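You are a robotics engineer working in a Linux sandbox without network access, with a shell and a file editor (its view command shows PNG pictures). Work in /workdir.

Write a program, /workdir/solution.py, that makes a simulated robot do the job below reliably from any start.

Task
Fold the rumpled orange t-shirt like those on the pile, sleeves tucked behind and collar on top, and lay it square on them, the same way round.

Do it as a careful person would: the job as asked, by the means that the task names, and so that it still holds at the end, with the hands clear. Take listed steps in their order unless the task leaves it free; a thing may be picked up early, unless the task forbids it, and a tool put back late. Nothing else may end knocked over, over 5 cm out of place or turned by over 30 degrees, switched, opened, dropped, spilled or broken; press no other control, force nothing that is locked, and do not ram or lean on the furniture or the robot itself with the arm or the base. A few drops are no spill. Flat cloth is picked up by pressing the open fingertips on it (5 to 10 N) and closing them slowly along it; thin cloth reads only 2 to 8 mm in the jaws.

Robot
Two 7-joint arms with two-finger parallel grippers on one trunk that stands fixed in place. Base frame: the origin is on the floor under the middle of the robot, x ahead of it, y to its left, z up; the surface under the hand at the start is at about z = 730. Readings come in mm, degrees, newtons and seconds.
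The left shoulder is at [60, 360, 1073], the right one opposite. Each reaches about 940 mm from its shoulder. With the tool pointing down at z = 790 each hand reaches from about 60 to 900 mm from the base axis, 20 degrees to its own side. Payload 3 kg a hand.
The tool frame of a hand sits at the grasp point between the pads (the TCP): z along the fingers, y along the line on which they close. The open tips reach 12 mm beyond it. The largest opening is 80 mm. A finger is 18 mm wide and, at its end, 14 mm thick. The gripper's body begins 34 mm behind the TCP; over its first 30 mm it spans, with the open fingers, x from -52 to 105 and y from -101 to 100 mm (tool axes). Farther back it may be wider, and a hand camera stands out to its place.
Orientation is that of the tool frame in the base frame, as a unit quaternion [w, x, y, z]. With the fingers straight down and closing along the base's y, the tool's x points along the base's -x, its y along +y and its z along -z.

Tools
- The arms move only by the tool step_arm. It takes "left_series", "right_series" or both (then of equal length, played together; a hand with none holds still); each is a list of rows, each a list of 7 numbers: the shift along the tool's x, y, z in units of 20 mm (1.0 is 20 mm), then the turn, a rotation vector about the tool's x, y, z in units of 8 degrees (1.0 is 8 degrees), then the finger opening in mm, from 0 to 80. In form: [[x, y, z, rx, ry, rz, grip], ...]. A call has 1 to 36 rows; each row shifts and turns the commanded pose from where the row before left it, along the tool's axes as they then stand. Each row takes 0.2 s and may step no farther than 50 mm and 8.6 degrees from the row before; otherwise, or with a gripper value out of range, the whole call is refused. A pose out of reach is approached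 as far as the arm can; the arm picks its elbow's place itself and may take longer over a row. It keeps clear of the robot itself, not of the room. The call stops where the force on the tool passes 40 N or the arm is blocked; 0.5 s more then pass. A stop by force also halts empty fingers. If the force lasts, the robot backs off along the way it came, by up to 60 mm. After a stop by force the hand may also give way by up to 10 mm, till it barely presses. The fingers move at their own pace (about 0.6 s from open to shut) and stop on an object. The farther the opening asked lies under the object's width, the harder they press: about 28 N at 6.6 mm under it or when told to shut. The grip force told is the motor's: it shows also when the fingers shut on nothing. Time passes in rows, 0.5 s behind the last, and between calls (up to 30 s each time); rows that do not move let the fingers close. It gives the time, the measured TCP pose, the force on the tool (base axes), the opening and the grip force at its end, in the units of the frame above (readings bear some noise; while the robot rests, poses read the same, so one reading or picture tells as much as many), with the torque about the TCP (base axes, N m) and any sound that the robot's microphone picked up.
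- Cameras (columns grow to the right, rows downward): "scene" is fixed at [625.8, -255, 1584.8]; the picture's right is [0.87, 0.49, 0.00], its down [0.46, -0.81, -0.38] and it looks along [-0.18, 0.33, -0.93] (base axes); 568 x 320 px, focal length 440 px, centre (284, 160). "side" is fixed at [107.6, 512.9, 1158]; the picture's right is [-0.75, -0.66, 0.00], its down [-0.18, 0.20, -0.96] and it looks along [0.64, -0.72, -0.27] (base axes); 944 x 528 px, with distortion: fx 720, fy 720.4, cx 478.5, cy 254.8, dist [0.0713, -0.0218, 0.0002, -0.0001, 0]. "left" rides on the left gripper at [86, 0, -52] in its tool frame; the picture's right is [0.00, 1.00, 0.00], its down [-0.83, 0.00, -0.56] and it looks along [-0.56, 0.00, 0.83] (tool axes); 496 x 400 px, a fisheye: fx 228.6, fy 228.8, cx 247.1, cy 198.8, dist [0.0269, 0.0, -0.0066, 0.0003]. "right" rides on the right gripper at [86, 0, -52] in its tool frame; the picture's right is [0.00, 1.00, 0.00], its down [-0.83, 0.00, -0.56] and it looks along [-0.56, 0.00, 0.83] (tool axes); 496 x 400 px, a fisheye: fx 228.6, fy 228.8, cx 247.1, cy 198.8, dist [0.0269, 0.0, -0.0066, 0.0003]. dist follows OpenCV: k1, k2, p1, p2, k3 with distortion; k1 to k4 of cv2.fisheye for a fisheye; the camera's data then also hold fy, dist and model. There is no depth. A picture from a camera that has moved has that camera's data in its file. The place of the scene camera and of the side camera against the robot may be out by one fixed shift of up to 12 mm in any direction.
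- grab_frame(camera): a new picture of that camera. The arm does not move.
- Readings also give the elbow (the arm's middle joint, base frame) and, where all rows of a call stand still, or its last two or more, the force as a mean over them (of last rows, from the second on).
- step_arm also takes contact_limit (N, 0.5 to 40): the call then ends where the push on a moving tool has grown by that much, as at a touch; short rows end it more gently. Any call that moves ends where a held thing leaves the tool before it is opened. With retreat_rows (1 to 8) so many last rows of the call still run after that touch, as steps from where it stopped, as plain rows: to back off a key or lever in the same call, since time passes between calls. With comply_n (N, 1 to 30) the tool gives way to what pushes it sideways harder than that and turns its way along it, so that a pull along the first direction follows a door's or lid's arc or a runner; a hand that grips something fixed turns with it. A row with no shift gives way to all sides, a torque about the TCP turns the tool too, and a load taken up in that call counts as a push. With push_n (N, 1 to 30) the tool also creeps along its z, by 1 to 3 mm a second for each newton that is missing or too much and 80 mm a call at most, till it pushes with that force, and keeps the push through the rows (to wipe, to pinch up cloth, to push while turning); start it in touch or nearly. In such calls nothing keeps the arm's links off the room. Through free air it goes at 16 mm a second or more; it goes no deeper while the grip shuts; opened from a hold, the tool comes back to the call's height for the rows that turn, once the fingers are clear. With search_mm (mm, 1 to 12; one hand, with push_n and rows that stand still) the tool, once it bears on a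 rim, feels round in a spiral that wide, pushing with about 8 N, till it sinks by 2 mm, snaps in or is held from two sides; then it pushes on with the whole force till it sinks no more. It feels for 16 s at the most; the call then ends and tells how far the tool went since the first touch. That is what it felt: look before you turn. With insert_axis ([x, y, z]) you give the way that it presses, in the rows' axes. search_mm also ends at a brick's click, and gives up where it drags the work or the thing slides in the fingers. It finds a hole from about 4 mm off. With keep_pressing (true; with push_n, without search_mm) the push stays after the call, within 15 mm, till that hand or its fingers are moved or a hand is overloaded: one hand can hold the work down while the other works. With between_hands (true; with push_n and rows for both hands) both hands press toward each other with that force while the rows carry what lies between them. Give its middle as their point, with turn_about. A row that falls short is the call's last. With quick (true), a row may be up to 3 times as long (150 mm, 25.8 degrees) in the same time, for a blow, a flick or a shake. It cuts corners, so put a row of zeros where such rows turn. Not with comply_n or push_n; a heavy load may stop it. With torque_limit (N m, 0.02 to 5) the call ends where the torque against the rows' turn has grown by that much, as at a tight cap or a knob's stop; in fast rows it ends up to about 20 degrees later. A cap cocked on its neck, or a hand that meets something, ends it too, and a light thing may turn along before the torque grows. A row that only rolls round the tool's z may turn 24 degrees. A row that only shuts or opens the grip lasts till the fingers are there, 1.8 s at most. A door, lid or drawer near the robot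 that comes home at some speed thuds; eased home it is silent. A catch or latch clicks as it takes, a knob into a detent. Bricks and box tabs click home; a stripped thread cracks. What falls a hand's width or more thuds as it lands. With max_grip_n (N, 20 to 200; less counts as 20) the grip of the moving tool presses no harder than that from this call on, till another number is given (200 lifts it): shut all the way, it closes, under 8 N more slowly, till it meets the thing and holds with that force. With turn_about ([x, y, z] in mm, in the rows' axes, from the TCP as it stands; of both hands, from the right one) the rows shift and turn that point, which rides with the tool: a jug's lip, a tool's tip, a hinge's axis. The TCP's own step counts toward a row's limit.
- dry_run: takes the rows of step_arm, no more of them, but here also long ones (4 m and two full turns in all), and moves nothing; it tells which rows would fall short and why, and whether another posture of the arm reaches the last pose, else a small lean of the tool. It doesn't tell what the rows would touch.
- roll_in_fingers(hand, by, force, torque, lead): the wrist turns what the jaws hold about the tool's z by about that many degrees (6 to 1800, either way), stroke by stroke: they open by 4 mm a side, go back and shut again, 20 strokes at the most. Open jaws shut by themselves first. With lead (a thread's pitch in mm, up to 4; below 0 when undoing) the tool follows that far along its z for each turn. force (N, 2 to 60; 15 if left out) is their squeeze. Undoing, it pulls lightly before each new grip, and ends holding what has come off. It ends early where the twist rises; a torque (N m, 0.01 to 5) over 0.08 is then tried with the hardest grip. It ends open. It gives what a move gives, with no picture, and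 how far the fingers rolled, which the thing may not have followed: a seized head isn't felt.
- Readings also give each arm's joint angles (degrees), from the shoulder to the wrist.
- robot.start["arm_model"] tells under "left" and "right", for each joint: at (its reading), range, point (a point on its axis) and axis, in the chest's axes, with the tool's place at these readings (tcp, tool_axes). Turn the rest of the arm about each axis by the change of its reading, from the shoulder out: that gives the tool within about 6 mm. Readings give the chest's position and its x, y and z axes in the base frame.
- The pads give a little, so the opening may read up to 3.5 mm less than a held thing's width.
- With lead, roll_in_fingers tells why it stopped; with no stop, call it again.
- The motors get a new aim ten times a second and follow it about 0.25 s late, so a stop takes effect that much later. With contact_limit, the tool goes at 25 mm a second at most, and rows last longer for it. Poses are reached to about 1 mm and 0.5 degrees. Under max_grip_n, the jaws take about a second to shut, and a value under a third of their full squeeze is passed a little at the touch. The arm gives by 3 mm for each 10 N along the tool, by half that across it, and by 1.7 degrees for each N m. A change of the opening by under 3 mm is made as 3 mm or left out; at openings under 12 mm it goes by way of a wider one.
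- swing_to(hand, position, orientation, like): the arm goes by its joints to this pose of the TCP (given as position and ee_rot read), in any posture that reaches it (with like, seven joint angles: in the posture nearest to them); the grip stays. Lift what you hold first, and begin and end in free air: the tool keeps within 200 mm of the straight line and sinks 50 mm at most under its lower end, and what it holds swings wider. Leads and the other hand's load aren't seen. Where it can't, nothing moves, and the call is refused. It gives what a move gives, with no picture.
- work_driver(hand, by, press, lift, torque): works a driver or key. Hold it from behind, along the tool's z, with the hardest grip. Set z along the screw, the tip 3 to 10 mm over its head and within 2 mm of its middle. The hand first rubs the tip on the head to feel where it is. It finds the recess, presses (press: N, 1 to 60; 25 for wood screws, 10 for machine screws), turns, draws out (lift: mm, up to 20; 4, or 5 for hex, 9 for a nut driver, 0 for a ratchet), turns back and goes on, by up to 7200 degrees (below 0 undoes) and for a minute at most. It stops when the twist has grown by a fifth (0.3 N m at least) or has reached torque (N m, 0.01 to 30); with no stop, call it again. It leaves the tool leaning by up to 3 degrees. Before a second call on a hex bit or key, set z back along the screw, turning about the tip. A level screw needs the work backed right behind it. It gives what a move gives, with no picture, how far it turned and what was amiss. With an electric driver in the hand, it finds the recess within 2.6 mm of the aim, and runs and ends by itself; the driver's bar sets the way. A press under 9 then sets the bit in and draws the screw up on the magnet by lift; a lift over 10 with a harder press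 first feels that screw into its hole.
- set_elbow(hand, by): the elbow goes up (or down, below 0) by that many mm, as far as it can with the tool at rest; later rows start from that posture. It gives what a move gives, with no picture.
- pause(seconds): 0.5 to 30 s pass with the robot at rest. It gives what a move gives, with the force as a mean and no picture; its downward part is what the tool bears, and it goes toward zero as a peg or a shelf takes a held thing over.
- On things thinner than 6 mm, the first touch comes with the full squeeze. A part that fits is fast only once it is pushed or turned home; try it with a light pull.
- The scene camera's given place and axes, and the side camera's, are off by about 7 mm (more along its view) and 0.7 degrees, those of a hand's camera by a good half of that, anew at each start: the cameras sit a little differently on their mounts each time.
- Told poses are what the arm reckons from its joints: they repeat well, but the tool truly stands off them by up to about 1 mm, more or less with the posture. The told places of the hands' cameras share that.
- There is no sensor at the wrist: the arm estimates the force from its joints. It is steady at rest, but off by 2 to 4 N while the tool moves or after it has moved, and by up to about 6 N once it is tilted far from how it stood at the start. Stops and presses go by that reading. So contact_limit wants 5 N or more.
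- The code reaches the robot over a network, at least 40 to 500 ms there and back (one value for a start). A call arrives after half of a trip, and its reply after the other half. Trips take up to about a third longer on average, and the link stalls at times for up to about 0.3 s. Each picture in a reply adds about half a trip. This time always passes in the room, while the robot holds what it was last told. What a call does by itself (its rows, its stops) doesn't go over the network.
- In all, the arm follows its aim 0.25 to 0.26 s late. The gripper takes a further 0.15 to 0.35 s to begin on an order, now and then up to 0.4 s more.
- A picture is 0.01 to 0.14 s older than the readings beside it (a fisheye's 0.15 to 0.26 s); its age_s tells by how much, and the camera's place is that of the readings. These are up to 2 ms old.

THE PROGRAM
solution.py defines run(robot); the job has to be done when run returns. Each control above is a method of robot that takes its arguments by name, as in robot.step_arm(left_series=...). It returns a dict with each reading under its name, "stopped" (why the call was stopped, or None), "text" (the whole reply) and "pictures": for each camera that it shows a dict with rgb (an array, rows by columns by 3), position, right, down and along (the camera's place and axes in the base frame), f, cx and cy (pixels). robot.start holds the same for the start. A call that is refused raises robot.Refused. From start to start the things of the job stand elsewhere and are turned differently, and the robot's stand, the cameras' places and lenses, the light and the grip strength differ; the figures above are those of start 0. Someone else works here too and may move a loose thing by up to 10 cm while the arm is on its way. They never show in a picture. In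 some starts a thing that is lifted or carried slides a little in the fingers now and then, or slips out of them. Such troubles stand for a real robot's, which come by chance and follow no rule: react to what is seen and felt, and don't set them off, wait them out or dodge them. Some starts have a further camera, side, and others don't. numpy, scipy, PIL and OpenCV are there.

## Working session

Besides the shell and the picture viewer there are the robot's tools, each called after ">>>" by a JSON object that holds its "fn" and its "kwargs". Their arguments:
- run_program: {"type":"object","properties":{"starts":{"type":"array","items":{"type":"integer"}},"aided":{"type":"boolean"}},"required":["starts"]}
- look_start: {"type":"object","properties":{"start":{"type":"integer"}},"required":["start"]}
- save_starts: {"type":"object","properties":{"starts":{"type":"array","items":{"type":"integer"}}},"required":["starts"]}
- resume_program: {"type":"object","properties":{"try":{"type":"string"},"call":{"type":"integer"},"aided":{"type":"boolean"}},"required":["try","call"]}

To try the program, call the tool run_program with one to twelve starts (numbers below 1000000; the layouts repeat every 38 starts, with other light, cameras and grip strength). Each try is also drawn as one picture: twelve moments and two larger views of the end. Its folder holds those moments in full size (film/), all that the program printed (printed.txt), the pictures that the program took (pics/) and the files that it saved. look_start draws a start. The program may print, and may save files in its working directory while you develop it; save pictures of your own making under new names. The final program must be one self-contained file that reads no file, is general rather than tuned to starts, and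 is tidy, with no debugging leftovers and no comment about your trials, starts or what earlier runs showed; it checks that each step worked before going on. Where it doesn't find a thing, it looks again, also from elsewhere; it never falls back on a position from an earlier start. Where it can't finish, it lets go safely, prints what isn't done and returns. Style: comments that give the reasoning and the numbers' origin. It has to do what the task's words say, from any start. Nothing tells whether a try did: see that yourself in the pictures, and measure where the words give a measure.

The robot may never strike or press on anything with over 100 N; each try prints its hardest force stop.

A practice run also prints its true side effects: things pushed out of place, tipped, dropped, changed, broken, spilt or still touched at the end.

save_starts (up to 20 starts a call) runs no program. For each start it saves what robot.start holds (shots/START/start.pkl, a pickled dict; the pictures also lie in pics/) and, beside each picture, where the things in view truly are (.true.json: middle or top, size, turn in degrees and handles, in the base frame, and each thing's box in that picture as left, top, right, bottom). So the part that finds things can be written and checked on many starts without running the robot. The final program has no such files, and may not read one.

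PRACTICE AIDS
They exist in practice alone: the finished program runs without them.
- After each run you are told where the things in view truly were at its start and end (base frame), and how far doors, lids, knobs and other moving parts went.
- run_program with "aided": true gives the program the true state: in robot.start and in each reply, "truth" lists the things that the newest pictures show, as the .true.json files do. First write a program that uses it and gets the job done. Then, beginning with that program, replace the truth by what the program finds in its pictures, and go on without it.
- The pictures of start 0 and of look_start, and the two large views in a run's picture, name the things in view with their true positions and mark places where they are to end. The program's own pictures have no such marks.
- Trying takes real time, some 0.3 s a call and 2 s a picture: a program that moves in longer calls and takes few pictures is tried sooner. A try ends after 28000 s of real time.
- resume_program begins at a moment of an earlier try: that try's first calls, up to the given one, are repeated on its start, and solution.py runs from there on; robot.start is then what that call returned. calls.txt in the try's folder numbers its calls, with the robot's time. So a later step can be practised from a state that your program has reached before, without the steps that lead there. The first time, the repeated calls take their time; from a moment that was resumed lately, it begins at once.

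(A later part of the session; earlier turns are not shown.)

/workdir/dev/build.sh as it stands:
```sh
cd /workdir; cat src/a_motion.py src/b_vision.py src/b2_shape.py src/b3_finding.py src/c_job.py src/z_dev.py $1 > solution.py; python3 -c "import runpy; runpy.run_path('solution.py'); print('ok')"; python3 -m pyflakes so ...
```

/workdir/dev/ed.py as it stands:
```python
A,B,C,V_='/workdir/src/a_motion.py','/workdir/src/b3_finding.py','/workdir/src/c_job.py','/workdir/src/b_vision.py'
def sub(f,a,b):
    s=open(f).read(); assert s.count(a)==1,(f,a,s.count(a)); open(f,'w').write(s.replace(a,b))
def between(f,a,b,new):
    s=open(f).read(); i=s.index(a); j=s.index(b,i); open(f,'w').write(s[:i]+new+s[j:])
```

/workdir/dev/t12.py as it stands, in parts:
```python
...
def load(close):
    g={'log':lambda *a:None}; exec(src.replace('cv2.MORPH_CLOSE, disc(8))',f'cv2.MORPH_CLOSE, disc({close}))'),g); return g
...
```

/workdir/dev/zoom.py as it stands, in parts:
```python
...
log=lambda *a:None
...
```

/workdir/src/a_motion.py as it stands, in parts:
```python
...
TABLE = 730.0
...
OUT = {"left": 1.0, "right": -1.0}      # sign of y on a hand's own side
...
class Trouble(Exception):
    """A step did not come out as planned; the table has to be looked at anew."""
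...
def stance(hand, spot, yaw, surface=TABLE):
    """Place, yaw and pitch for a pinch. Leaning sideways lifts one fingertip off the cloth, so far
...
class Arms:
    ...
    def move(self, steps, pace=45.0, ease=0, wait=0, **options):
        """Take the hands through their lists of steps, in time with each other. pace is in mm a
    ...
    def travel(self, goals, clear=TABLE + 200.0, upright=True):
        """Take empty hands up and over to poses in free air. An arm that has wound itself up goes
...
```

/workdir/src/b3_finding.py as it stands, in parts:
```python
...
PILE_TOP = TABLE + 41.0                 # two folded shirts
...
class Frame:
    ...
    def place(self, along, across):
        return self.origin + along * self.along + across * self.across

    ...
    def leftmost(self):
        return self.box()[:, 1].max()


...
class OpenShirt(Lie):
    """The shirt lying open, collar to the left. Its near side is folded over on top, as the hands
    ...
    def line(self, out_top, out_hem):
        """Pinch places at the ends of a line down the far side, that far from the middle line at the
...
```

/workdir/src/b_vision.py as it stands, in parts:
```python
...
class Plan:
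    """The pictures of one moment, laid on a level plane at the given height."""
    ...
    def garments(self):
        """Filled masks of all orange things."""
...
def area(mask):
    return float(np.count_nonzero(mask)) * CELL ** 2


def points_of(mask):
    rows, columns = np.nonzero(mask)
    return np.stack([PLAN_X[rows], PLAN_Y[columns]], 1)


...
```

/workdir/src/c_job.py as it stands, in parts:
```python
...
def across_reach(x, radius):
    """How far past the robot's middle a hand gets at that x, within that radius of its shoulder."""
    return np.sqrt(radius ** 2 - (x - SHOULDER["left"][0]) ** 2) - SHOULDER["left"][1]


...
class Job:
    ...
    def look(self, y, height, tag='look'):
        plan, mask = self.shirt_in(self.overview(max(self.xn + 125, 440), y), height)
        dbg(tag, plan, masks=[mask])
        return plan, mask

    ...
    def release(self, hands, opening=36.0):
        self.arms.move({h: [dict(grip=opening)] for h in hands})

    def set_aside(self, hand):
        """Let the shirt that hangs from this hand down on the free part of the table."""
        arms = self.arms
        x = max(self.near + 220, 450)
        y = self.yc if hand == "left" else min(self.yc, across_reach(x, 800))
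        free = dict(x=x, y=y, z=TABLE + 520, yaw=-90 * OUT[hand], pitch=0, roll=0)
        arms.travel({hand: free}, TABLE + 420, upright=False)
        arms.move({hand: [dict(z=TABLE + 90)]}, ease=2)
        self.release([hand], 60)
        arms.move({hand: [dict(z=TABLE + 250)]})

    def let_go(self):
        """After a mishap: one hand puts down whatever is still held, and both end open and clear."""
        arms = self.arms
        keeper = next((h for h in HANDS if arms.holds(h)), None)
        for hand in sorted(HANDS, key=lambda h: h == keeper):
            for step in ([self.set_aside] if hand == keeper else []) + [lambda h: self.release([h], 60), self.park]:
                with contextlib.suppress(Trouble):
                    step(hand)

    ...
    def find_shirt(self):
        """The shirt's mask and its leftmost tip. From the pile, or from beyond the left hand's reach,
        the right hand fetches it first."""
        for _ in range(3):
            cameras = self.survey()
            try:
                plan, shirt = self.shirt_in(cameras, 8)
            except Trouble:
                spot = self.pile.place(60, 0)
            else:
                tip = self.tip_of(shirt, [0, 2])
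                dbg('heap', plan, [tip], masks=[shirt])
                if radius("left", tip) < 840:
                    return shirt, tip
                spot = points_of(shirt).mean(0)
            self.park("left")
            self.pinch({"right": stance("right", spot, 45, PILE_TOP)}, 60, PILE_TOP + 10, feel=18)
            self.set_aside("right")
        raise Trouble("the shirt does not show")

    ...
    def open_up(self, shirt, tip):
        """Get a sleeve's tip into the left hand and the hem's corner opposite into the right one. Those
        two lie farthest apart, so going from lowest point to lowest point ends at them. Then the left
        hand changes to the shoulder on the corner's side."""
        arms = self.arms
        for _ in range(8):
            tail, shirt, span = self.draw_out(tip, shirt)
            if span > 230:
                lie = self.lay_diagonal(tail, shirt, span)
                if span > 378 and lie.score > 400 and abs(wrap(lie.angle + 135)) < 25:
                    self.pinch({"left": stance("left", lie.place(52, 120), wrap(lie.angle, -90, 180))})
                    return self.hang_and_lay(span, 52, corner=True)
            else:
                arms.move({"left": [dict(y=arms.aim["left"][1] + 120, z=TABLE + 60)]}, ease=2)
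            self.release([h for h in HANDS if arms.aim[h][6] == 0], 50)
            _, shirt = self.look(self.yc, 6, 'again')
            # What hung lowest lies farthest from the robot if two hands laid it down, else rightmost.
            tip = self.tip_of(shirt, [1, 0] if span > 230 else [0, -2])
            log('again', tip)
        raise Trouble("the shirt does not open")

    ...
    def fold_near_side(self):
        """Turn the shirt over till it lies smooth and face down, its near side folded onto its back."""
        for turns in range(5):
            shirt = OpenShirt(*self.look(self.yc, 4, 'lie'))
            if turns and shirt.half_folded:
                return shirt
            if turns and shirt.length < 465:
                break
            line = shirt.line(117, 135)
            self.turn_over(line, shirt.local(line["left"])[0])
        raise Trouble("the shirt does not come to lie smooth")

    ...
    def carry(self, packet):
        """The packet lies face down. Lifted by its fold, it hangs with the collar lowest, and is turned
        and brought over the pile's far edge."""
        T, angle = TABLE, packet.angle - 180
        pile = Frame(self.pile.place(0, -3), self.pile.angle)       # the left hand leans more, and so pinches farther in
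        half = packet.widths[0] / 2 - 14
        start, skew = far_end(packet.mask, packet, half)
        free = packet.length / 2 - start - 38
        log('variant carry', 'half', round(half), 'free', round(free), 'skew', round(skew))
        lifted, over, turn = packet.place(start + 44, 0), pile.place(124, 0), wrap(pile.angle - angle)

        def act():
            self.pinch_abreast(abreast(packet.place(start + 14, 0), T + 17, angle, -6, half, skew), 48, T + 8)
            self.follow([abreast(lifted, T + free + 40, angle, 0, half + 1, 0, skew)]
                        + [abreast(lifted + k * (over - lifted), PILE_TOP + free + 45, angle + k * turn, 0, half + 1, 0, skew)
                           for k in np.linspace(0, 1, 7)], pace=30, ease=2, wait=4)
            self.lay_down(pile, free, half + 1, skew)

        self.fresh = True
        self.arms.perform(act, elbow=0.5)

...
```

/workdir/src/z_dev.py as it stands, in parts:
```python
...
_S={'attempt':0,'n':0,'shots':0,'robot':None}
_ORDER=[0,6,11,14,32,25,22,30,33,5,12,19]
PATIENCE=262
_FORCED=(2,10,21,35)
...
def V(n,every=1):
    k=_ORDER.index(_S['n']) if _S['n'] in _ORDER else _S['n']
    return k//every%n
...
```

```bash
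cd /workdir && cat src/b_vision.py src/b2_shape.py src/b3_finding.py
```

```text
# ---------------------------------------------------------------- seeing

CELL = 2.0                              # mm a pixel in the plan view, about what the cameras resolve
PLAN_X = np.arange(100.0, 1260.0, CELL)     # rows of the plan view
PLAN_Y = np.arange(-1000.0, 900.0, CELL)    # its columns
# The print's green, blue, red and purple dots (260 mm2 each), measured on the pile:
# mm from its middle toward the collar, and to the left.
DOTS = np.array([(-14.3, 3.6), (-29.1, -30.8), (-57.1, 52.9), (-83.9, 23.5)])


def project(camera, points):
    """Pixels of base-frame points in a hand's fisheye, and whether each is in free view."""
    ray = points - camera["position"]
    x, y, z = ray @ camera["right"], ray @ camera["down"], ray @ camera["along"]
    r = np.hypot(x, y) + 1e-9
    angle = np.arctan2(r, z)
    bent = angle * np.polyval([*camera["dist"][::-1], 1.0], angle ** 2)
    u = camera["cx"] + camera["f"] * bent * x / r
    v = camera["cy"] + camera["fy"] * bent * y / r
    height, width = camera["rgb"].shape[:2]
    inside = (angle < 1.02) & (u > 2) & (u < width - 3) & (v > 2) & (v < height - 3)
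    # The fingertips begin 13 degrees below the camera's axis, the gripper's body at 36;
    # open fingers leave a window of 14 degrees to each side between them.
    below, aside = np.arctan2(y, z), np.arctan2(abs(x), z)
    free = (below < np.radians(13)) | ((below < np.radians(35)) & (aside < np.radians(14)))
    return u, v, inside & free


def balanced(rgb):
    """Colours as shares of the grey table's, which takes out exposure and colour cast."""
    pixels = rgb.reshape(-1, 3)[::7].astype(np.float32) + 1
    grey = pixels[(np.ptp(pixels, axis=1) < 0.3 * pixels.max(1)) & (pixels.mean(1) > 60)]
    if len(grey) < 100:
        grey = pixels
    bright = grey.mean(1)
    table = np.median(grey[bright >= np.median(bright)], 0)
    return (rgb.astype(np.float32) + 3) / (table + 3)


class Plan:
    """The pictures of one moment, laid on a level plane at the given height."""

    def __init__(self, cameras, height, screen=None):
        """screen: the corners of a box, behind which nothing counts as seen."""
        self.cameras = cameras
        grid = np.stack(np.broadcast_arrays(PLAN_X[:, None], PLAN_Y[None], height), -1).astype(np.float32)
        total, weight = 0.0, 0.0
        for camera in cameras:
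            u, v, free = project(camera, grid)
            if screen is not None:
                eye = np.asarray(camera["position"])
                shade = eye[:2] + (screen - eye)[:, :2] * ((height - eye[2]) / (screen[:, 2:] - eye[2]))
                free &= ~filled(cv2.convexHull(shade.astype(np.float32))[:, 0])
            colour = cv2.remap(balanced(camera["rgb"]), u.astype(np.float32), v.astype(np.float32), cv2.INTER_LINEAR)
            # Steep views count most: raised cloth is displaced least in them.
            ray = grid - camera["position"]
            share = free * (ray[..., 2] ** 2 / np.sum(ray ** 2, -1)) ** 6
            total, weight = total + colour * share[..., None], weight + share
        self.seen = weight > 1e-7
        self.colour = np.where(self.seen[..., None], total / np.maximum(weight, 1e-7)[..., None], 1.0).astype(np.float32)
        smooth = cv2.GaussianBlur(self.colour, (0, 0), 0.8)
        self.light = smooth.mean(2)
        self.red = np.log(smooth[..., 0] / smooth[..., 1])
        self.yellow = np.log(smooth[..., 1] / smooth[..., 2])
        # Against the table, red and yellow read 0.5 and 0.55 on the cloth, 0.22 and 0.35 on
        # wicker, and 0.07 and 0.3 on the print's cream ground.
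        self.orange = (self.red > 0.31) & (self.yellow > 0.12)
        self.cream = opened((self.red < 0.14) & (self.red > -0.03) & (self.yellow > 0.17) & (self.light > 0.6), 3)

    def garments(self):
        """Filled masks of all orange things."""
        printed = grown(self.cream & grown(opened(self.orange, 5), 40), 10) & (self.yellow > 0.17)
        cloth = self.orange | printed
        cloth = opened(cv2.morphologyEx(cloth.astype(np.uint8), cv2.MORPH_CLOSE, disc(2)), 2)
        found = []
        for contour in cv2.findContours(cloth.astype(np.uint8), cv2.RETR_EXTERNAL, cv2.CHAIN_APPROX_NONE)[0]:
            mask = cv2.drawContours(np.zeros(cloth.shape, np.uint8), [contour], -1, 1, -1) > 0
            if area(mask & self.orange) > 2500:
                found.append(mask)
        return found

    def prints(self):
        """Each print that shows its four darkest dots: the middle and the heading (toward the collar)
        of the folded shirt that would bear it, and by how many mm the dots are out of their pattern."""
        red, yellow = self.red, self.yellow
        colours = [(red < -0.2) & (yellow > 0.2), (red < 0.1) & (yellow < -0.25), (red > 0.72) & (yellow < 0.36), (red > 0.25) & (yellow < -0.25)]
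        spots = []
        for colour in colours:
            _, _, sizes, middles = cv2.connectedComponentsWithStats(colour.astype(np.uint8))
            dot = abs(sizes[:, cv2.CC_STAT_AREA] * CELL ** 2 - 260) < 200
            spots.append([PLAN_X[0], PLAN_Y[0]] + CELL * middles[dot, ::-1])
        found = []
        for green in spots[0]:
            for dots in itertools.product(*(s[np.linalg.norm(s - green, axis=1) < 90] for s in spots[1:])):
                seen = np.array([green, *dots])
                spread = (DOTS - DOTS.mean(0)).T @ seen
                angle = heading([spread[0, 0] + spread[1, 1], spread[0, 1] - spread[1, 0]])
                middles = seen - DOTS @ turned(angle).T
                found.append((middles.mean(0), angle, np.linalg.norm(middles - middles.mean(0), axis=1).max()))
        return sorted((f for f in found if f[2] < 15), key=lambda f: f[2])


def disc(radius):
    n = 2 * int(round(radius / CELL)) + 1
    return cv2.getStructuringElement(cv2.MORPH_ELLIPSE, (n, n))


def opened(mask, radius):
    return cv2.morphologyEx(mask.astype(np.uint8), cv2.MORPH_OPEN, disc(radius)) > 0


def grown(mask, radius):
    return cv2.distanceTransform((~mask).astype(np.uint8), cv2.DIST_L2, 5) <= radius / CELL


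def area(mask):
    return float(np.count_nonzero(mask)) * CELL ** 2


def points_of(mask):
    return np.stack([PLAN_X[rows], PLAN_Y[columns]], 1)


def outline(mask):
    contours = cv2.findContours(mask.astype(np.uint8), cv2.RETR_EXTERNAL, cv2.CHAIN_APPROX_NONE)[0]
    pixels = max(contours, key=len)[:, 0]
    return np.stack([PLAN_X[pixels[:, 1]], PLAN_Y[pixels[:, 0]]], 1)


def filled(polygon):
    pixels = (np.asarray(polygon)[:, ::-1] - [PLAN_Y[0], PLAN_X[0]]) / CELL
    mask = np.zeros((len(PLAN_X), len(PLAN_Y)), np.uint8)
    return cv2.fillPoly(mask, [np.round(pixels * 8).astype(np.int32)], 1, shift=3) > 0


def tip_direction(mask, tip, radius=45.0):
    """The way that a tip of the outline points."""
    points = points_of(mask)
    return unit(tip - points[np.linalg.norm(points - tip, axis=1) < radius].mean(0))


# ---------------------------------------------------------------- the shirt's cut

# Measured on the shirt lying flat, in mm: (down from the collar, out from the middle line).
LENGTH, HALF_WIDTH = 488.0, 184.0
NECK, SHOULDER_SEAM, SLEEVE_TIP = (2.0, 57.0), (50.0, 150.0), (134.0, 267.0)
CUFF_END, ARMPIT = (217.0, 204.0), (204.0, 176.0)
HALF_CUT = np.array([(16.0, 0.0), (13.0, 35.0), NECK, (12.0, 68.0), SHOULDER_SEAM, (88.0, 215.0), SLEEVE_TIP,
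                     CUFF_END, ARMPIT, (LENGTH, HALF_WIDTH), (LENGTH, 0.0)])
CUT = np.vstack([HALF_CUT, HALF_CUT[-2:0:-1] * [1, -1]])


def resampled(polygon, step=5.0):
    """Evenly spaced points of a closed outline, with their outward normals."""
    x, y = np.asarray(polygon, float).T
    if np.sum(x * np.roll(y, -1) - y * np.roll(x, -1)) < 0:
        x, y = x[::-1], y[::-1]
    x, y = np.append(x, x[0]), np.append(y, y[0])
    run = np.concatenate([[0], np.cumsum(np.hypot(np.diff(x), np.diff(y)))])
    at = np.arange(0, run[-1], step)
    points = np.stack([np.interp(at, run, x), np.interp(at, run, y)], 1)
    along = np.roll(points, -2, 0) - np.roll(points, 2, 0)
    along /= np.linalg.norm(along, axis=1, keepdims=True) + 1e-9
    return points, along[:, ::-1] * [1, -1]


def turned(degrees):
    c, s = way(degrees)
    return np.array([[c, -s], [s, c]])


class Lie:
    """Where the cut lies best in an outline, of which only a part has to match."""

    def __init__(self, mask):
        self.mask = mask
        self.rim, self.normals = resampled(outline(mask))
        self.cut, self.cut_normals = resampled(CUT)
        # Straight sides and hem match any fold line, so the shaped upper edge counts for more.
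        self.weights = np.where(self.cut[:, 0] < CUFF_END[0] + 2, 1.0, 0.35)
        self.tree = cKDTree(self.rim)
        found = [self._refined(*guess) for guess in self._voted()]
        self.score, self.angle, self.origin = max(found, key=lambda f: f[0])

    def _voted(self):
        """Each pair of points with like normals votes for the shift that joins them."""
        peaks = []
        for angle in range(0, 360, 4):
            rotation = turned(angle)
            i, j = np.nonzero(self.cut_normals @ rotation.T @ self.normals.T > np.cos(np.radians(12)))
            shifts = self.rim[j] - self.cut[i] @ rotation.T
            cells = np.floor((shifts - shifts.min(0)) / 6).astype(int)
            votes = np.zeros(cells.max(0) + 1, np.float32)
            np.add.at(votes, tuple(cells.T), self.weights[i])
            votes = cv2.GaussianBlur(votes, (0, 0), 1.0)
            best = np.unravel_index(np.argmax(votes), votes.shape)
            peaks.append((votes[best], angle, shifts.min(0) + (np.array(best) + 0.5) * 6))
        return [p[1:] for p in sorted(peaks, key=lambda p: -p[0])[:14]]

    def _refined(self, angle, origin):
        for spread in (14, 12, 10, 8, 7, 6, 6, 6):
            arms, normals = self.cut @ turned(angle).T, self.cut_normals @ turned(angle).T
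            distance, j = self.tree.query(arms + origin)
            matched = np.exp(-(distance / spread) ** 2 / 2) * (np.sum(normals * self.normals[j], 1) > 0.85)
            share = (matched * self.weights)[:, None]
            rows = np.column_stack([normals, (arms[:, 0] * normals[:, 1] - arms[:, 1] * normals[:, 0]) / 200])
            error = np.sum((self.rim[j] - arms - origin) * normals, 1)
            step = np.linalg.solve(rows.T @ (rows * share) + 0.5 * np.eye(3), (rows * share).T @ error)
            origin, angle = origin + step[:2], angle + np.degrees(step[2] / 200)
        # Folds only take cloth inward, so what lies outside the cut speaks against a match.
        spilled = area(self.mask & ~grown(filled(self.cut @ turned(angle).T + origin), 12))
        return 5.0 * np.sum(share) - spilled / 150, wrap(angle), origin

    def place(self, down, out):
        return self.origin + turned(self.angle) @ [down, out]

    def local(self, points):
        return (np.asarray(points) - self.origin) @ turned(self.angle)


# ---------------------------------------------------------------- finding things

PILE_TOP = TABLE + 41.0                 # two folded shirts
PILE_SIZE = np.array([244.0, 215.0])    # from fold to collar, and across
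WIDTH = 214.0                           # between the side folds; they spread a little under the upper half


class Frame:
    """Axes of something that lies on the table: along its length, and across to the left of that."""

    def __init__(self, origin, angle):
        self.origin, self.angle = np.asarray(origin, float), float(angle)
        self.along, self.across = way(angle), way(angle + 90)

    def place(self, along, across):
        return self.origin + along * self.along + across * self.across

    def local(self, points):
        return (np.asarray(points) - self.origin) @ turned(self.angle)

    def box(self, size=PILE_SIZE):
        return np.array([self.place(i * size[0] / 2, j * size[1] / 2) for i, j in ((1, 1), (1, -1), (-1, -1), (-1, 1))])

    def leftmost(self):
        return self.box()[:, 1].max()


def find_edge(cameras):
    """The x of the table's near edge: the last line at which the picture brightens over most of its
    width. Seen from above the table, what lies below hides 17 mm more behind that edge."""
    plan = Plan(cameras, TABLE)
    bare = plan.seen[:-6] & ~plan.orange[:-6] & ~plan.orange[6:]
    rises = np.mean(((plan.light[6:] > 1.07 * plan.light[:-6]) & bare)[:, abs(PLAN_Y) < 250], 1)
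    rows = np.nonzero((rises > 0.55) & (PLAN_X[3:-3] < 600))[0]
    return PLAN_X[3 + rows[-1]] - 17 if len(rows) else None


def find_pile(camera, spot=None):
    """The pile by its print, which lies 10 mm under its highest point.
    A shirt that lies open shows a print too, but has more cloth round it."""
    plan = Plan([camera], PILE_TOP - 10)
    piles = [Frame(middle, angle) for middle, angle, misfit in plan.prints() if misfit < 7]

    def crowded(pile):
        ring = filled(pile.box(PILE_SIZE + 110)) & ~filled(pile.box(PILE_SIZE + 50))
        return area(ring & plan.orange) / area(ring)

    piles = [p for p in piles if crowded(p) < 0.35 and (spot is None or np.linalg.norm(p.origin - spot) < 200)]
    return min(piles, key=crowded) if piles else None


def stack_mask(plan, spot):
    stacks = [m for m in plan.garments() if np.linalg.norm(points_of(m).mean(0) - spot) < 200]
    if not stacks:
        raise Trouble("the pile does not show")
    return max(stacks, key=area)


def edge_point(mask, inside, direction):
    """Where a ray from inside a mask leaves it for good."""
    points = inside + np.arange(0.0, 400.0)[:, None] * direction
    cells = np.round((points - [PLAN_X[0], PLAN_Y[0]]) / CELL).astype(int)
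    cells = np.clip(cells, 0, np.array(mask.shape) - 1)
    hits = np.nonzero(mask[cells[:, 0], cells[:, 1]])[0]
    if not len(hits):
        raise Trouble("no cloth where it should lie")
    return points[hits[-1]]


def side_line(mask, frame, sign, stations):
    """How far out the cloth reaches on one side of a frame, at each station along it."""
    across = way(frame.angle + 90)
    return np.array([frame.local(edge_point(mask, frame.place(s, 0), sign * across))[1] for s in stations])


class OpenShirt(Lie):
    """The shirt lying open, collar to the left. Its near side is folded over on top, as the hands
    left it; the far side is the one that is pinched next."""

    def __init__(self, plan, mask):
        super().__init__(mask)
        if self.score < 360 or abs(wrap(self.angle + 90)) > 30:
            raise Trouble("the shirt does not lie open")
        self.face_up = area(opened(~grown(~mask, 10) & ~plan.orange, 3)) > 2500       # a fifth of the print
        self.along, self.out = way(self.angle), way(self.angle + 90)
        self.edge = outline(mask)
        down, self.aside = self.local(self.edge).T
        self.tip = np.argmin(np.where((self.aside > 15) & (self.aside < 105), down, np.inf))
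        self.corner, near = (self.edge[np.argmax(self.edge @ (self.along + k * self.out))] for k in (0.8, -0.8))
        self.sleeve = self.edge[np.argmax(self.aside)]
        # With nothing folded under, the hem's corner is square (it reads about 100 degrees) and
        # 502 mm from the collar's tip, and 270 to 320 mm of the hem show.
        wedge = 360 * area(mask & (np.hypot(PLAN_X[:, None] - self.corner[0], PLAN_Y - self.corner[1]) < 100)) / (np.pi * 100 ** 2)
        self.length, hem = np.linalg.norm(self.corner - [self.edge[self.tip], near], axis=1)
        self.smooth = self.length > 472 and 88 < wedge < 108 and hem > 245
        stations = np.arange(70.0, 421.0, 50.0)
        fold = np.array([self.aside[abs(down - s) < 5].min(initial=0) for s in stations])
        slope, offset = np.polyfit(stations, fold, 1)
        self.fold = Frame(self.place(0, offset), self.angle + np.degrees(slope))
        bow = abs(fold - offset - slope * stations).max()
        span = self.fold.local([self.edge[self.tip], self.sleeve, self.corner])[:, 1] - [NECK[1], SLEEVE_TIP[1], HALF_WIDTH]
        self.half_folded = self.smooth and not self.face_up and bow < 14 and np.all(abs(span - [102, 95, 100]) < [17, 50, 19])
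        log('lie', round(self.score), round(self.angle), 'up', self.face_up, 'length', round(self.length), 'wedge', round(wedge), 'hem', round(hem), self.smooth,
            'fold', fold.round().astype(int).tolist(), 'bow', round(bow), 'span', span.round(), self.half_folded)

    def line(self, out_top, out_hem):
        """Pinch places at the ends of a line down the far side, that far from the middle line at the
        shoulder and at the hem. They are measured off the collar's tip and the hem's corner, as
        pleats may lie between."""
        wanted = np.hypot(np.interp(out_top, HALF_CUT[2:6, 1], HALF_CUT[2:6, 0]) - NECK[0], out_top - NECK[1])
        miss = abs(np.linalg.norm(self.edge - self.edge[self.tip], axis=1) - wanted)
        top = self.edge[np.argmin(np.where(self.aside > self.aside[self.tip], miss, np.inf))]
        hem = edge_point(self.mask, self.corner - (HALF_WIDTH - 3 - out_hem) * self.out - 100 * self.along, self.along)
        return {"left": top + 16 * self.along, "right": hem - 16 * self.along}


class Folded(Frame):
    """The shirt with both sides folded in, which should be that long; the frame points from its middle
    to the collar, which lies to the left."""

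    def __init__(self, plan, mask, length):
        super().__init__(points_of(mask).mean(0), 90)
        self.mask = mask
        self.length = np.ptp(self.local(points_of(mask))[:, 0])
        stations = np.linspace(25 - self.length / 2, self.length / 2 - 65, 7)
        for _ in range(2):
            right, left = (side_line(mask, self, sign, stations) for sign in (-1, 1))
            slope, offset = np.polyfit(stations, (right + left) / 2, 1)
            super().__init__(self.place(0, offset), self.angle + np.degrees(slope))
        end, collar = np.percentile(self.local(points_of(mask))[:, 0], [1.0, 99.9]) - [3, 0]
        super().__init__(self.place((end + collar) / 2, 0), self.angle)
        self.length, self.widths = collar - end, left - right
        self.widest = abs(self.local(points_of(mask))[:, 1]).max()
        log('folded', self.origin.round(), round(self.angle, 1), 'length', round(self.length), 'widths', self.widths.round().astype(int).tolist(), 'widest', round(self.widest))
        if abs(self.length - length) > 22 or abs(self.widths - 207).max() > 29 or abs(self.angle - 90) > 15:
            raise Trouble("the fold came out crooked")


def far_end(mask, frame, half):
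    """The end that is away from the collar, between two hands that far from the middle line: its
    place along the frame, and how much farther out it lies at the hand on the frame's right."""
    right, left = (frame.local(edge_point(mask, frame.place(0, t), -frame.along))[0] for t in (-half, half))
    return (left + right) / 2, np.clip((left - right) / 2, -12, 12)


def creases(plan, region):
    """The mm2 of plain cloth that are 6 % lighter or darker than what lies within a finger's width."""
    plain = region & ~grown(~plan.orange | (plan.red > 0.72), 6)
    fine, coarse = (cv2.GaussianBlur(np.log(plan.light) * plain, (0, 0), blur / CELL)
                    / np.maximum(cv2.GaussianBlur(plain.astype(np.float32), (0, 0), blur / CELL), 1e-3) for blur in (2, 8))
    return area(plain & (abs(fine - coarse) > 0.06))


class Stack:
    """The shirt on the pile, seen from above its right side and above its left one. The top lies
    70 mm over the table, so from one side it would hide what hangs down the other."""

    def __init__(self, cameras, pile):
        self.mask, from_left = (stack_mask(Plan([camera], PILE_TOP + 15), pile.origin) for camera in cameras)
        whole = np.where(filled(Frame(pile.place(0, 200), pile.angle).box([600, 400])), from_left, self.mask)
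        overhang = abs(pile.local(outline(whole))).max(0) - PILE_SIZE / 2
        sides = [sign * side_line(whole, pile, sign, range(-90, 90, 5)) for sign in (-1, 1)]
        top = Plan(cameras[:1], PILE_TOP + 26)
        prints = top.prints()
        if not prints:
            raise Trouble("the shirt's print does not show on top")
        middle, angle, misfit = prints[0]
        angle = wrap(angle - pile.angle)
        # The collar is too faint to be found, but keeps its place against the print within 5 mm.
        self.neck = pile.local(middle) + [94.0 - 0.6 * angle, 25.0 + 1.2 * angle]
        # What is amiss, its measure, and the limits of a good and of a passable result.
        # On smooth cloth the dots keep their pattern within 4 mm; a pleat shifts them by 6 to 10.
        measures = [("it reaches past the pile's edges", overhang.max(), 22, 25),
                    ("something sticks out", max(side.max() - np.median(side) for side in sides), 14, 15),
                    ("its collar is off the middle", abs(self.neck[1]), 16, 21),
                    ("its collar is not at the far edge", abs(self.neck[0] - 110), 20, 22),
                    ("it lies askew", abs(angle), 8, 10),
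                    ("its print is pleated", misfit, 4.5, 5.5),
                    ("it is creased", creases(top, filled(Frame(pile.place(-10, 0), pile.angle).box([160, 180]))), 750, 1200)]
        self.blemished = any(value > good for _, value, good, _ in measures)
        self.share, self.fault = max((value / passable, what) for what, value, _, passable in measures)
        log('stack over', overhang.round(), 'neck', self.neck.round(), 'angle', round(angle, 1), [round(float(m[1]), 1) for m in measures], self.blemished, round(self.share, 2))
```

```bash
cd /workdir && python3 - <<'E'
import re,glob
rows=[]
for f in sorted(glob.glob('runs/0[23]*_start*/log.txt')):
    L=[l.strip() for l in open(f) if re.match(r'(tail|diagonal|lie|TROUBLE|pinched|again)',l)]
    span=None
    for i,l in enumerate(L):
        if l.startswith('tail'): span=int(l.split()[-1]); 
        if l.startswith('diagonal') and len(l.split())==3:
            sc,an=map(int,l.split()[1:])
            nxt=[x for x in L[i+1:i+5] if not x.startswith('pinched')]
            if sc>380 and abs(an+135)<25 and span<392: rows.append((span,sc,an,f[5:-8],L[i-1][8:],nxt[0][:75] if nxt else ''))
for r in sorted(rows): print(r)
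E
echo; for f in runs/028_start*/log.txt; do awk '/TROUBLE/{f=1} f' $f | grep -E '^(pinched|tail)' | head -3 | tr '\n' ' '; echo; done
python3 - <<'E'
import sys,glob,pickle
sys.path.insert(0,'/workdir/dev')
from zoom import *
out=[]
for f in sorted(glob.glob('/workdir/runs/0[23][890]_start*/d*heap.pkl')):
    plan=Plan(pickle.load(open(f,'rb')),738.); g=plan.garments()
    if g: out.append((f[14:-9],int(area(max(g,key=lambda m:points_of(m)[:,1].mean()+area(m)/1000))/1000)))
print(out)
E
```

```text
(303, 495, -132, '028_start14', "{'right': 3.4}", 'again []')
(312, 485, -132, '028_start5', "{'right': 6.8}", 'again [array([659.98632739,  69.98632739])]')
(328, 601, -136, '028_start22', "{'right': 2.9}", 'again [array([710.2533547, 100.2533547])]')
(354, 383, -131, '028_start6', "{'right': 5.8}", 'again [array([516.63813101,  70.63813101])]')
(365, 543, -139, '028_start22', "{'right': 5.4}", 'again [array([697.32442251,  95.32442251])]')
(374, 485, -147, '026_start19', "{'right': 7.1}", 'TROUBLE a move fell short: stopped in row 16 (right hand): the held thing l')
(376, 659, -136, '028_start6', "{'right': 4.0}", 'again []')
(377, 469, -143, '028_start5', "{'right': 4.2}", 'again [array([668.        ,  50.38268427])]')
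(377, 574, -137, '027_start11', "{'right': 7.1}", 'again []')
(377, 578, -142, '021_start10', "{'right': 5.7}", 'lie 553 -86 up False length 491 wedge 94 hem 298 True fold [-105, -109, -11')
(379, 566, -135, '028_start0', "{'right': 5.0}", '')
(379, 590, -136, '027_start14', "{'right': 3.8}", 'lie 547 -83 up False length 493 wedge 99 hem 310 True fold [-94, -94, -94, ')
(381, 636, -134, '028_start25', "{'right': 3.4}", 'lie 547 -81 up False length 489 wedge 96 hem 306 True fold [-97, -98, -102,')
(381, 679, -136, '030_start26', "{'right': 5.4}", 'lie 615 -84 up False length 503 wedge 97 hem 298 True fold [-100, -96, -99,')
(384, 636, -136, '030_start34', "{'right': 3.6}", 'lie 521 -84 up False length 483 wedge 97 hem 304 True fold [-99, -98, -103,')
(385, 541, -135, '027_start11', "{'right': 5.3}", 'lie 452 -88 up False length 489 wedge 104 hem 296 True fold [-96, -93, -97,')
(385, 589, -137, '027_start5', "{'right': 4.9}", 'lie 523 -85 up False length 493 wedge 97 hem 292 True fold [-88, -89, -92, ')
(385, 590, -130, '029_start27', "{'right': 5.1}", 'lie 516 -80 up False length 488 wedge 99 hem 306 True fold [-99, -96, -101,')
(387, 633, -137, '020_start64', "{'right': 6.8}", 'lie 555 -87 up False length 483 wedge 103 hem 280 True fold [-113, -115, -1')
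(388, 576, -133, '029_start8', "{'right': 5.5}", 'lie 488 -81 up False length 487 wedge 96 hem 298 True fold [-95, -97, -99, ')
(390, 598, -135, '021_start21', "{'right': 3.7}", 'lie 543 -84 up False length 491 wedge 95 hem 304 True fold [-99, -100, -100')
(391, 561, -130, '020_start51', "{'right': 3.2}", 'lie 602 -84 up False length 495 wedge 103 hem 312 True fold [-99, -100, -10')
(391, 598, -133, '026_start22', "{'right': 4.0}", 'lie 496 -79 up False length 491 wedge 98 hem 306 True fold [-89, -95, -101,')
(391, 614, -133, '023_start21', "{'right': 4.3}", 'lie 536 -79 up False length 490 wedge 96 hem 324 True fold [-98, -104, -111')
(391, 634, -135, '030_start37', "{'right': 5.2}", 'lie 618 -85 up False length 498 wedge 100 hem 302 True fold [-107, -108, -1')

pinched {'right': 6.9} pinched {'left': 5.3} tail [584. 164.] 179 
pinched {'right': 5.3} 
pinched {'right': 7.9} pinched {'left': 7.3} tail [482. 272.] 0 
pinched {'right': 2.5} pinched {'left': 7.6} tail [560. 158.] 204 
pinched {'right': 5.4} pinched {'left': 6.5} tail [638.  74.] 264 
pinched {'right': 2.9} pinched {'left': 6.8} tail [616. 166.] 229 
pinched {'right': 5.9} pinched {'left': 7.0} tail [474. 124.] 292 
pinched {'left': 0.0, 'right': 0.0} pinched {'left': 0.0, 'right': 0.0} pinched {'left': 0.0, 'right': 0.0} 
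pinched {'right': 4.9} pinched {'left': 6.1} pinched {'left': 7.0} 
pinched {'right': 4.3} pinched {'left': 6.2} tail [654.  34.] 349 
pinched {'right': 4.4} pinched {'left': 4.2} tail [570.  96.] 235 
pinched {'left': 3.8} tail [552.  26.] 319 pinched {'right': 7.0} 
[('020_start38/d01', 33), ('020_start39/d01', 32), ('020_start40/d01', 35), ('020_start44/d01', 34), ('020_start45/d01', 31), ('020_start48/d01', 30), ('020_start49/d01', 33), ('020_start51/d01', 33), ('020_start59/d01', 33), ('020_start64/d01', 30), ('020_start66/d01', 30), ('020_start73/d01', 30), ('028_start0/d01', 33), ('028_start0/d19', 25), ('028_start0/d20', 24), ('028_start11/d01', 33), ('028_start12/d01', 33), ('028_start12/d23', 23), ('028_start12/d24', 24), ('028_start14/d01', 32), ('028_start14/d23', 23), ('028_start19/d01', 31), ('028_start19/d23', 25), ('028_start19/d24', 25), ('028_start22/d01', 31), ('028_start22/d23', 30), ('028_start22/d24', 30), ('028_start25/d01', 30), ('028_start25/d23', 21), ('028_start30/d01', 30), ('028_start32/d01', 33), ('028_start32/d23', 32), ('028_start32/d24', 32), ('028_start33/d01', 33), ('028_start33/d23', 29), ('028_start33/d24', 29), ('028_start5/d01', 30), ('028_start5/d23', 22), ('028_start5/d24', 22), ('028_start6/d01', 33), ('028_start6/d07', 139), ('029_start15/d01', 32), ('029_start16/d01', 33), ('029_start17/d01', 31), ('029_start18/d01', 33), ('029_start20/d01', 30), ('029_start23/d01', 33), ('029_start27/d01', 30), ('029_start29/d01', 32), ('029_start3/d01', 31), ('029_start4/d01', 31), ('029_start8/d01', 31), ('029_start9/d01', 30), ('030_start1/d01', 33), ('030_start10/d01', 31), ('030_start10/d10', 49), ('030_start2/d01', 32), ('030_start2/d10', 48), ('030_start21/d01', 33), ('030_start21/d10', 51), ('030_start24/d01', 32), ('030_start26/d01',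 30), ('030_start28/d01', 31), ('030_start31/d01', 32), ('030_start34/d01', 29), ('030_start35/d01', 31), ('030_start35/d10', 51), ('030_start36/d01', 31), ('030_start37/d01', 32)]
```

```bash
cd /workdir && for r in 029 030; do grep -H '^stack over' runs/${r}_start*/log.txt | sed 's/runs.//; s/.log.txt:stack//' | cut -c1-130; done; cat dev/fake4.py; head -30 runs/030_start24/calls.txt | cut -c1-200; ls runs/030_start24/pics | head
```

```text
029_start15 over [12. 15.] neck [118.  -1.] angle 1.5 misfit 4.0 False 0.72
029_start15 over [13. 14.] neck [117.  -0.] angle 1.6 misfit 3.6 False 0.66
029_start16 over [ 6. 14.] neck [118. -11.] angle -2.5 misfit 2.6 False 0.57
029_start16 over [ 7. 14.] neck [119. -11.] angle -3.0 misfit 2.4 False 0.56
029_start18 over [ 1. 12.] neck [108.   7.] angle -1.8 misfit 2.1 False 0.5
029_start18 over [ 2. 10.] neck [108.   7.] angle -2.3 misfit 1.6 False 0.42
029_start20 over [12.  5.] neck [116.  10.] angle -0.9 misfit 1.9 False 0.48
029_start20 over [12.  4.] neck [113.  11.] angle -1.4 misfit 1.5 False 0.56
029_start23 over [16. 16.] neck [106.  -2.] angle -4.3 misfit 1.7 False 0.66
029_start23 over [16. 15.] neck [105.  -2.] angle -5.9 misfit 1.9 False 0.65
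029_start27 over [10. 10.] neck [103.  24.] angle 2.0 misfit 2.9 True 1.19
029_start27 over [3. 9.] neck [102.  22.] angle 3.7 misfit 2.9 True 1.1
029_start29 over [10.  9.] neck [99. 27.] angle 6.8 misfit 3.7 True 1.37
029_start29 over [ 3. 11.] neck [103.  15.] angle 0.2 misfit 3.8 False 0.76
029_start29 over [3. 8.] neck [102.  17.] angle 1.3 misfit 4.3 True 0.87
029_start3 over [-1. -0.] neck [113.  12.] angle -0.2 misfit 3.0 False 0.58
029_start4 over [ 8. 18.] neck [109.   1.] angle 2.4 misfit 1.7 False 0.72
029_start4 over [ 6. 18.] neck [109.   1.] angle 3.1 misfit 2.0 False 0.72
029_start9 over [ 6. 17.] neck [117. -16.] angle -3.2 misfit 2.8 True 0.82
029_start9 over [10.  6.] neck [100.   5.] angle 4.3 misfit 2.6 False 0.47
029_start9 over [9. 3.] neck [99. 10.] angle 7.2 misfit 2.6 False 0.72
030_start1 over [17. 19.] neck [101.   7.] angle 4.9 [19.3, 8.0, 7.3, 8.9, 4.9, 3.2, 1484.0] True 1.24
030_start1 over [ 3. 14.] neck [105.   5.] angle -1.3 [14.4, 11.0, 4.6, 5.3, 1.3, 2.7, 1368.0] True 1.14
030_start24 over [12. 21.] neck [119.  -4.] angle 4.2 [21.0, 9.0, 4.5, 8.8, 4.2, 1.8, 408.0] False 0.84
030_start24 over [ 9. 18.] neck [118.  -2.] angle 4.1 [17.7, 8.5, 1.6, 7.5, 4.1, 2.4, 324.0] False 0.71
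030_start26 over [ 7. 14.] neck [120. -23.] angle -3.0 [14.1, 7.5, 23.4, 9.5, 3.0, 1.9, 188.0] True 1.11
030_start26 over [19. 16.] neck [100.  -5.] angle 0.3 [18.9, 12.0, 4.9, 10.5, 0.3, 1.9, 152.0] False 0.8
030_start28 over [10. 23.] neck [118. -19.] angle -4.2 [23.1, 8.5, 19.4, 7.7, 4.2, 3.1, 208.0] True 0.92
030_start28 over [18. 16.] neck [102.  -1.] angle 0.2 [18.4, 4.0, 0.5, 8.4, 0.2, 3.7, 324.0] False 0.74
030_start28 over [16. 16.] neck [103.  -2.] angle 0.8 [16.4, 4.5, 2.0, 7.4, 0.8, 3.9, 256.0] False 0.71
030_start31 over [ 9. 14.] neck [116.   7.] angle 6.7 [13.8, 10.0, 6.7, 6.1, 6.7, 2.3, 620.0] False 0.67
030_start31 over [10. 17.] neck [116.   6.] angle 7.2 [17.4, 10.0, 5.8, 5.5, 7.2, 1.8, 536.0] False 0.72
030_start34 over [ 6. 16.] neck [111.  -7.] angle -4.8 [16.1, 7.0, 6.7, 1.2, 4.8, 3.6, 524.0] False 0.66
030_start34 over [ 9. 11.] neck [108.  -6.] angle -4.2 [10.8, 5.0, 5.7, 1.7, 4.2, 3.1, 416.0] False 0.56
030_start36 over [ 8. 12.] neck [127. -10.] angle -2.1 [12.2, 10.5, 10.2, 16.9, 2.1, 2.8, 416.0] False 0.77
030_start36 over [ 8. 10.] neck [126.  -8.] angle -2.4 [10.0, 9.5, 8.2, 16.4, 2.4, 2.9, 572.0] False 0.75
030_start37 over [11. 29.] neck [118. -10.] angle -0.3 [29.5, 9.5, 9.9, 8.3, 0.3, 3.1, 60.0] True 1.18
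030_start37 over [17. 22.] neck [104.   3.] angle 1.5 [22.1, 11.0, 3.3, 6.5, 1.5, 3.5, 260.0] True 0.89
030_start37 over [16. 20.] neck [102.   3.] angle 3.0 [19.9, 6.0, 2.7, 7.8, 3.0, 3.6, 548.0] False 0.8
"offline smoke test: an ideal robot, shown the pictures of an earlier try in their order"
import sys,pickle,runpy,numpy as np,os,glob,json,cv2
from scipy.spatial.transform import Rotation as R
d='/workdir/runs/'+(sys.argv[1] if len(sys.argv)>1 else '026_start0')+'/'; os.makedirs('/tmp/f',exist_ok=True); os.chdir('/tmp/f'); open('log.txt','w')
def cam(f):
    j=json.load(open(f[:-4]+'.json')); j=j.get('camera',j) if isinstance(j.get('camera'),dict) else j
    c={k:np.array(v) if isinstance(v,list) else v for k,v in j.items()}; c['rgb']=np.ascontiguousarray(cv2.imread(f)[:,:,::-1]); return c
files=[f for f in sorted(glob.glob(d+'pics/*.png')) if ('left' in f or 'right' in f) and '/000_' not in f]
class Robot:
    class Refused(Exception): pass
    def __init__(s): s.start=pickle.load(open(f'/workdir/shots/0/start.pkl','rb')); s.s=dict(s.start,stopped=None,text='',t=0); s.i=0
    def step_arm(s,**k):
        for h in('left','right'):
            if h+'_series' not in k: continue
            w,x,y,z=s.s[h+'_ee_rot']; r=R.from_quat([x,y,z,w]); p=np.array(s.s[h+'_position']); assert len(k[h+'_series'])<=36
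            for row in k[h+'_series']: p=p+r.apply(np.array(row[:3])*20); r=r*R.from_rotvec(np.array(row[3:6])*8,degrees=True)
            x,y,z,w=r.as_quat(); s.s.update({h+'_position':p,h+'_ee_rot':[w,x,y,z],h+'_grip_width':row[6] or 4})
        return dict(s.s)
    def swing_to(s,hand,position,orientation,like): s.s.update({hand+'_position':position,hand+'_ee_rot':orientation}); return dict(s.s)
    def dry_run(s,**k): assert all(len(v)<=36 for v in k.values()); return dict(text='')
    def grab_frame(s,camera):
        if camera not in('left','right'): return dict(pictures={camera:s.start['pictures'][camera]})
        f=files[min(s.i,len(files)-1)]; s.i+=1
        return dict(pictures={camera:cam(f)})
g=runpy.run_path('/workdir/solution.py'); G=g['run'].__globals__; G.update(g)
for a in sys.argv[2:]: exec(a,G)
g['run'](Robot())
print(*[l[:200] for l in open('log.txt') if not l.startswith('#')],sep='')
1 1.5 s step_arm
2 1.8 s grab_frame
3 2.3 s grab_frame
4 5.7 s step_arm
5 6.0 s grab_frame
6 6.5 s grab_frame
7 9.8 s step_arm
8 13.0 s step_arm
9 15.0 s step_arm
10 18.2 s step_arm
11 23.9 s step_arm
12 28.7 s step_arm
13 29.0 s grab_frame
14 33.1 s step_arm
15 35.1 s step_arm
16 37.7 s step_arm
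17 42.7 s step_arm
18 46.3 s step_arm
19 47.6 s step_arm
20 49.1 s step_arm
21 53.3 s step_arm
22 53.6 s grab_frame
23 57.7 s step_arm
24 59.7 s step_arm
25 63.9 s step_arm
26 69.6 s step_arm
27 74.0 s step_arm
28 75.6 s step_arm
29 79.0 s step_arm
30 81.4 s swing_to
000_left.json
000_left.png
000_right.json
000_right.png
000_scene.json
000_scene.png
000_side.json
000_side.png
002_left.json
002_left.png
```

```bash
cd /workdir && cp src/c_job.py dev/c_job_030.py && PYTHONPATH=dev python3 - <<'E'
from ed import *
between(C,'    def set_aside(self, hand):','    def let_go(self):','''    def set_aside(self, hand):
        """Lay the shirt that hangs from this hand out on the free part of the table, its lowest point leftmost."""
        arms = self.arms
        x = max(self.near + 220, 450)
        first = self.yc + 130 if hand == "left" else min(self.yc + 130, across_reach(x, 800))
        last = min(first, max(first - 280, self.pile.leftmost() + 100))
        arms.travel({hand: dict(x=x, y=first, z=TABLE + 520, yaw=-90 * OUT[hand], pitch=0, roll=0)}, TABLE + 420, upright=False)
        arms.move({hand: [dict(z=TABLE + 400), dict(y=last, z=TABLE + 70)]}, ease=2)
        self.release([hand], 60)
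        arms.move({hand: [dict(z=TABLE + 250)]})

''')
sub(C,'stance("right", spot, 45, PILE_TOP)}, 60,','stance("right", spot, 45, PILE_TOP)}, 28,')
sub(C,'span > 378','span > 360')
sub(C,'shirt.line(117, 135)','shirt.line(117, 130)')
sub(C,'self.pile.place(0, -3), self.pile.angle)','self.pile.place(0, -2), self.pile.angle)')
sub('src/b3_finding.py','[102, 95, 100]','[102, 95, 97]')
z='src/z_dev.py'
s=open(z).read()
a=s.index('PATIENCE=262'); b=s.index('def V(')
s=s[:a]+'''PATIENCE=420
_FORCED=(7,2,21,0,12,25)
_check,_open=Job.check_stack,Job.open_up
def _c(self,*a):
    _check(self,*a)
    if _S['n'] in _FORCED: self.stacked=False; raise Trouble('forced')
def _o(self,*a):
    _open(self,*a)
    if _S.get('opened'): OpenShirt(*self.look(self.yc,4,'lie')); raise KeyError('opened')
    _S['opened']=1
Job.check_stack,Job.open_up=_c,_o
'''+s[b:]
s=s.replace(">540",">580")
open(z,'w').write(s)
E
grep -n "def set_aside" -A14 src/c_job.py | head -20; sh dev/build.sh; python3 dev/fake4.py 030_start31 "ATTEMPTS=1" | tail -12
```

```text
148:    def set_aside(self, hand):
149-        """Lay the shirt that hangs from this hand out on the free part of the table, its lowest point leftmost."""
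150-        arms = self.arms
151-        x = max(self.near + 220, 450)
152-        first = self.yc + 130 if hand == "left" else min(self.yc + 130, across_reach(x, 800))
153-        last = min(first, max(first - 280, self.pile.leftmost() + 100))
154-        arms.travel({hand: dict(x=x, y=first, z=TABLE + 520, yaw=-90 * OUT[hand], pitch=0, roll=0)}, TABLE + 420, upright=False)
155-        arms.move({hand: [dict(z=TABLE + 400), dict(y=last, z=TABLE + 70)]}, ease=2)
156-        self.release([hand], 60)
157-        arms.move({hand: [dict(z=TABLE + 250)]})
158-
159-    def let_go(self):
160-        """After a mishap: one hand puts down whatever is still held, and both end open and clear."""
161-        arms = self.arms
162-        keeper = next((h for h in HANDS if arms.holds(h)), None)
ok
TROUBLE forced ['run', 'work', '_c']
return 76 -120 -3.0
route 335 [(90, np.float64(119.56115705184855)), (180, np.float64(75.90390585664389))]
shove 90 120 right 0 [ 606. -175.  746.]
PERFORM shove 35 {(0.0,): inf}
return 71 -2 -1.6
route 141 [(180, np.float64(70.6530561397448))]
shove 180 71 right 0 [ 405. -409.  746.]
PERFORM shove 35 {(0.0,): inf}
return 0 -6 -0.4
route 0 []
```

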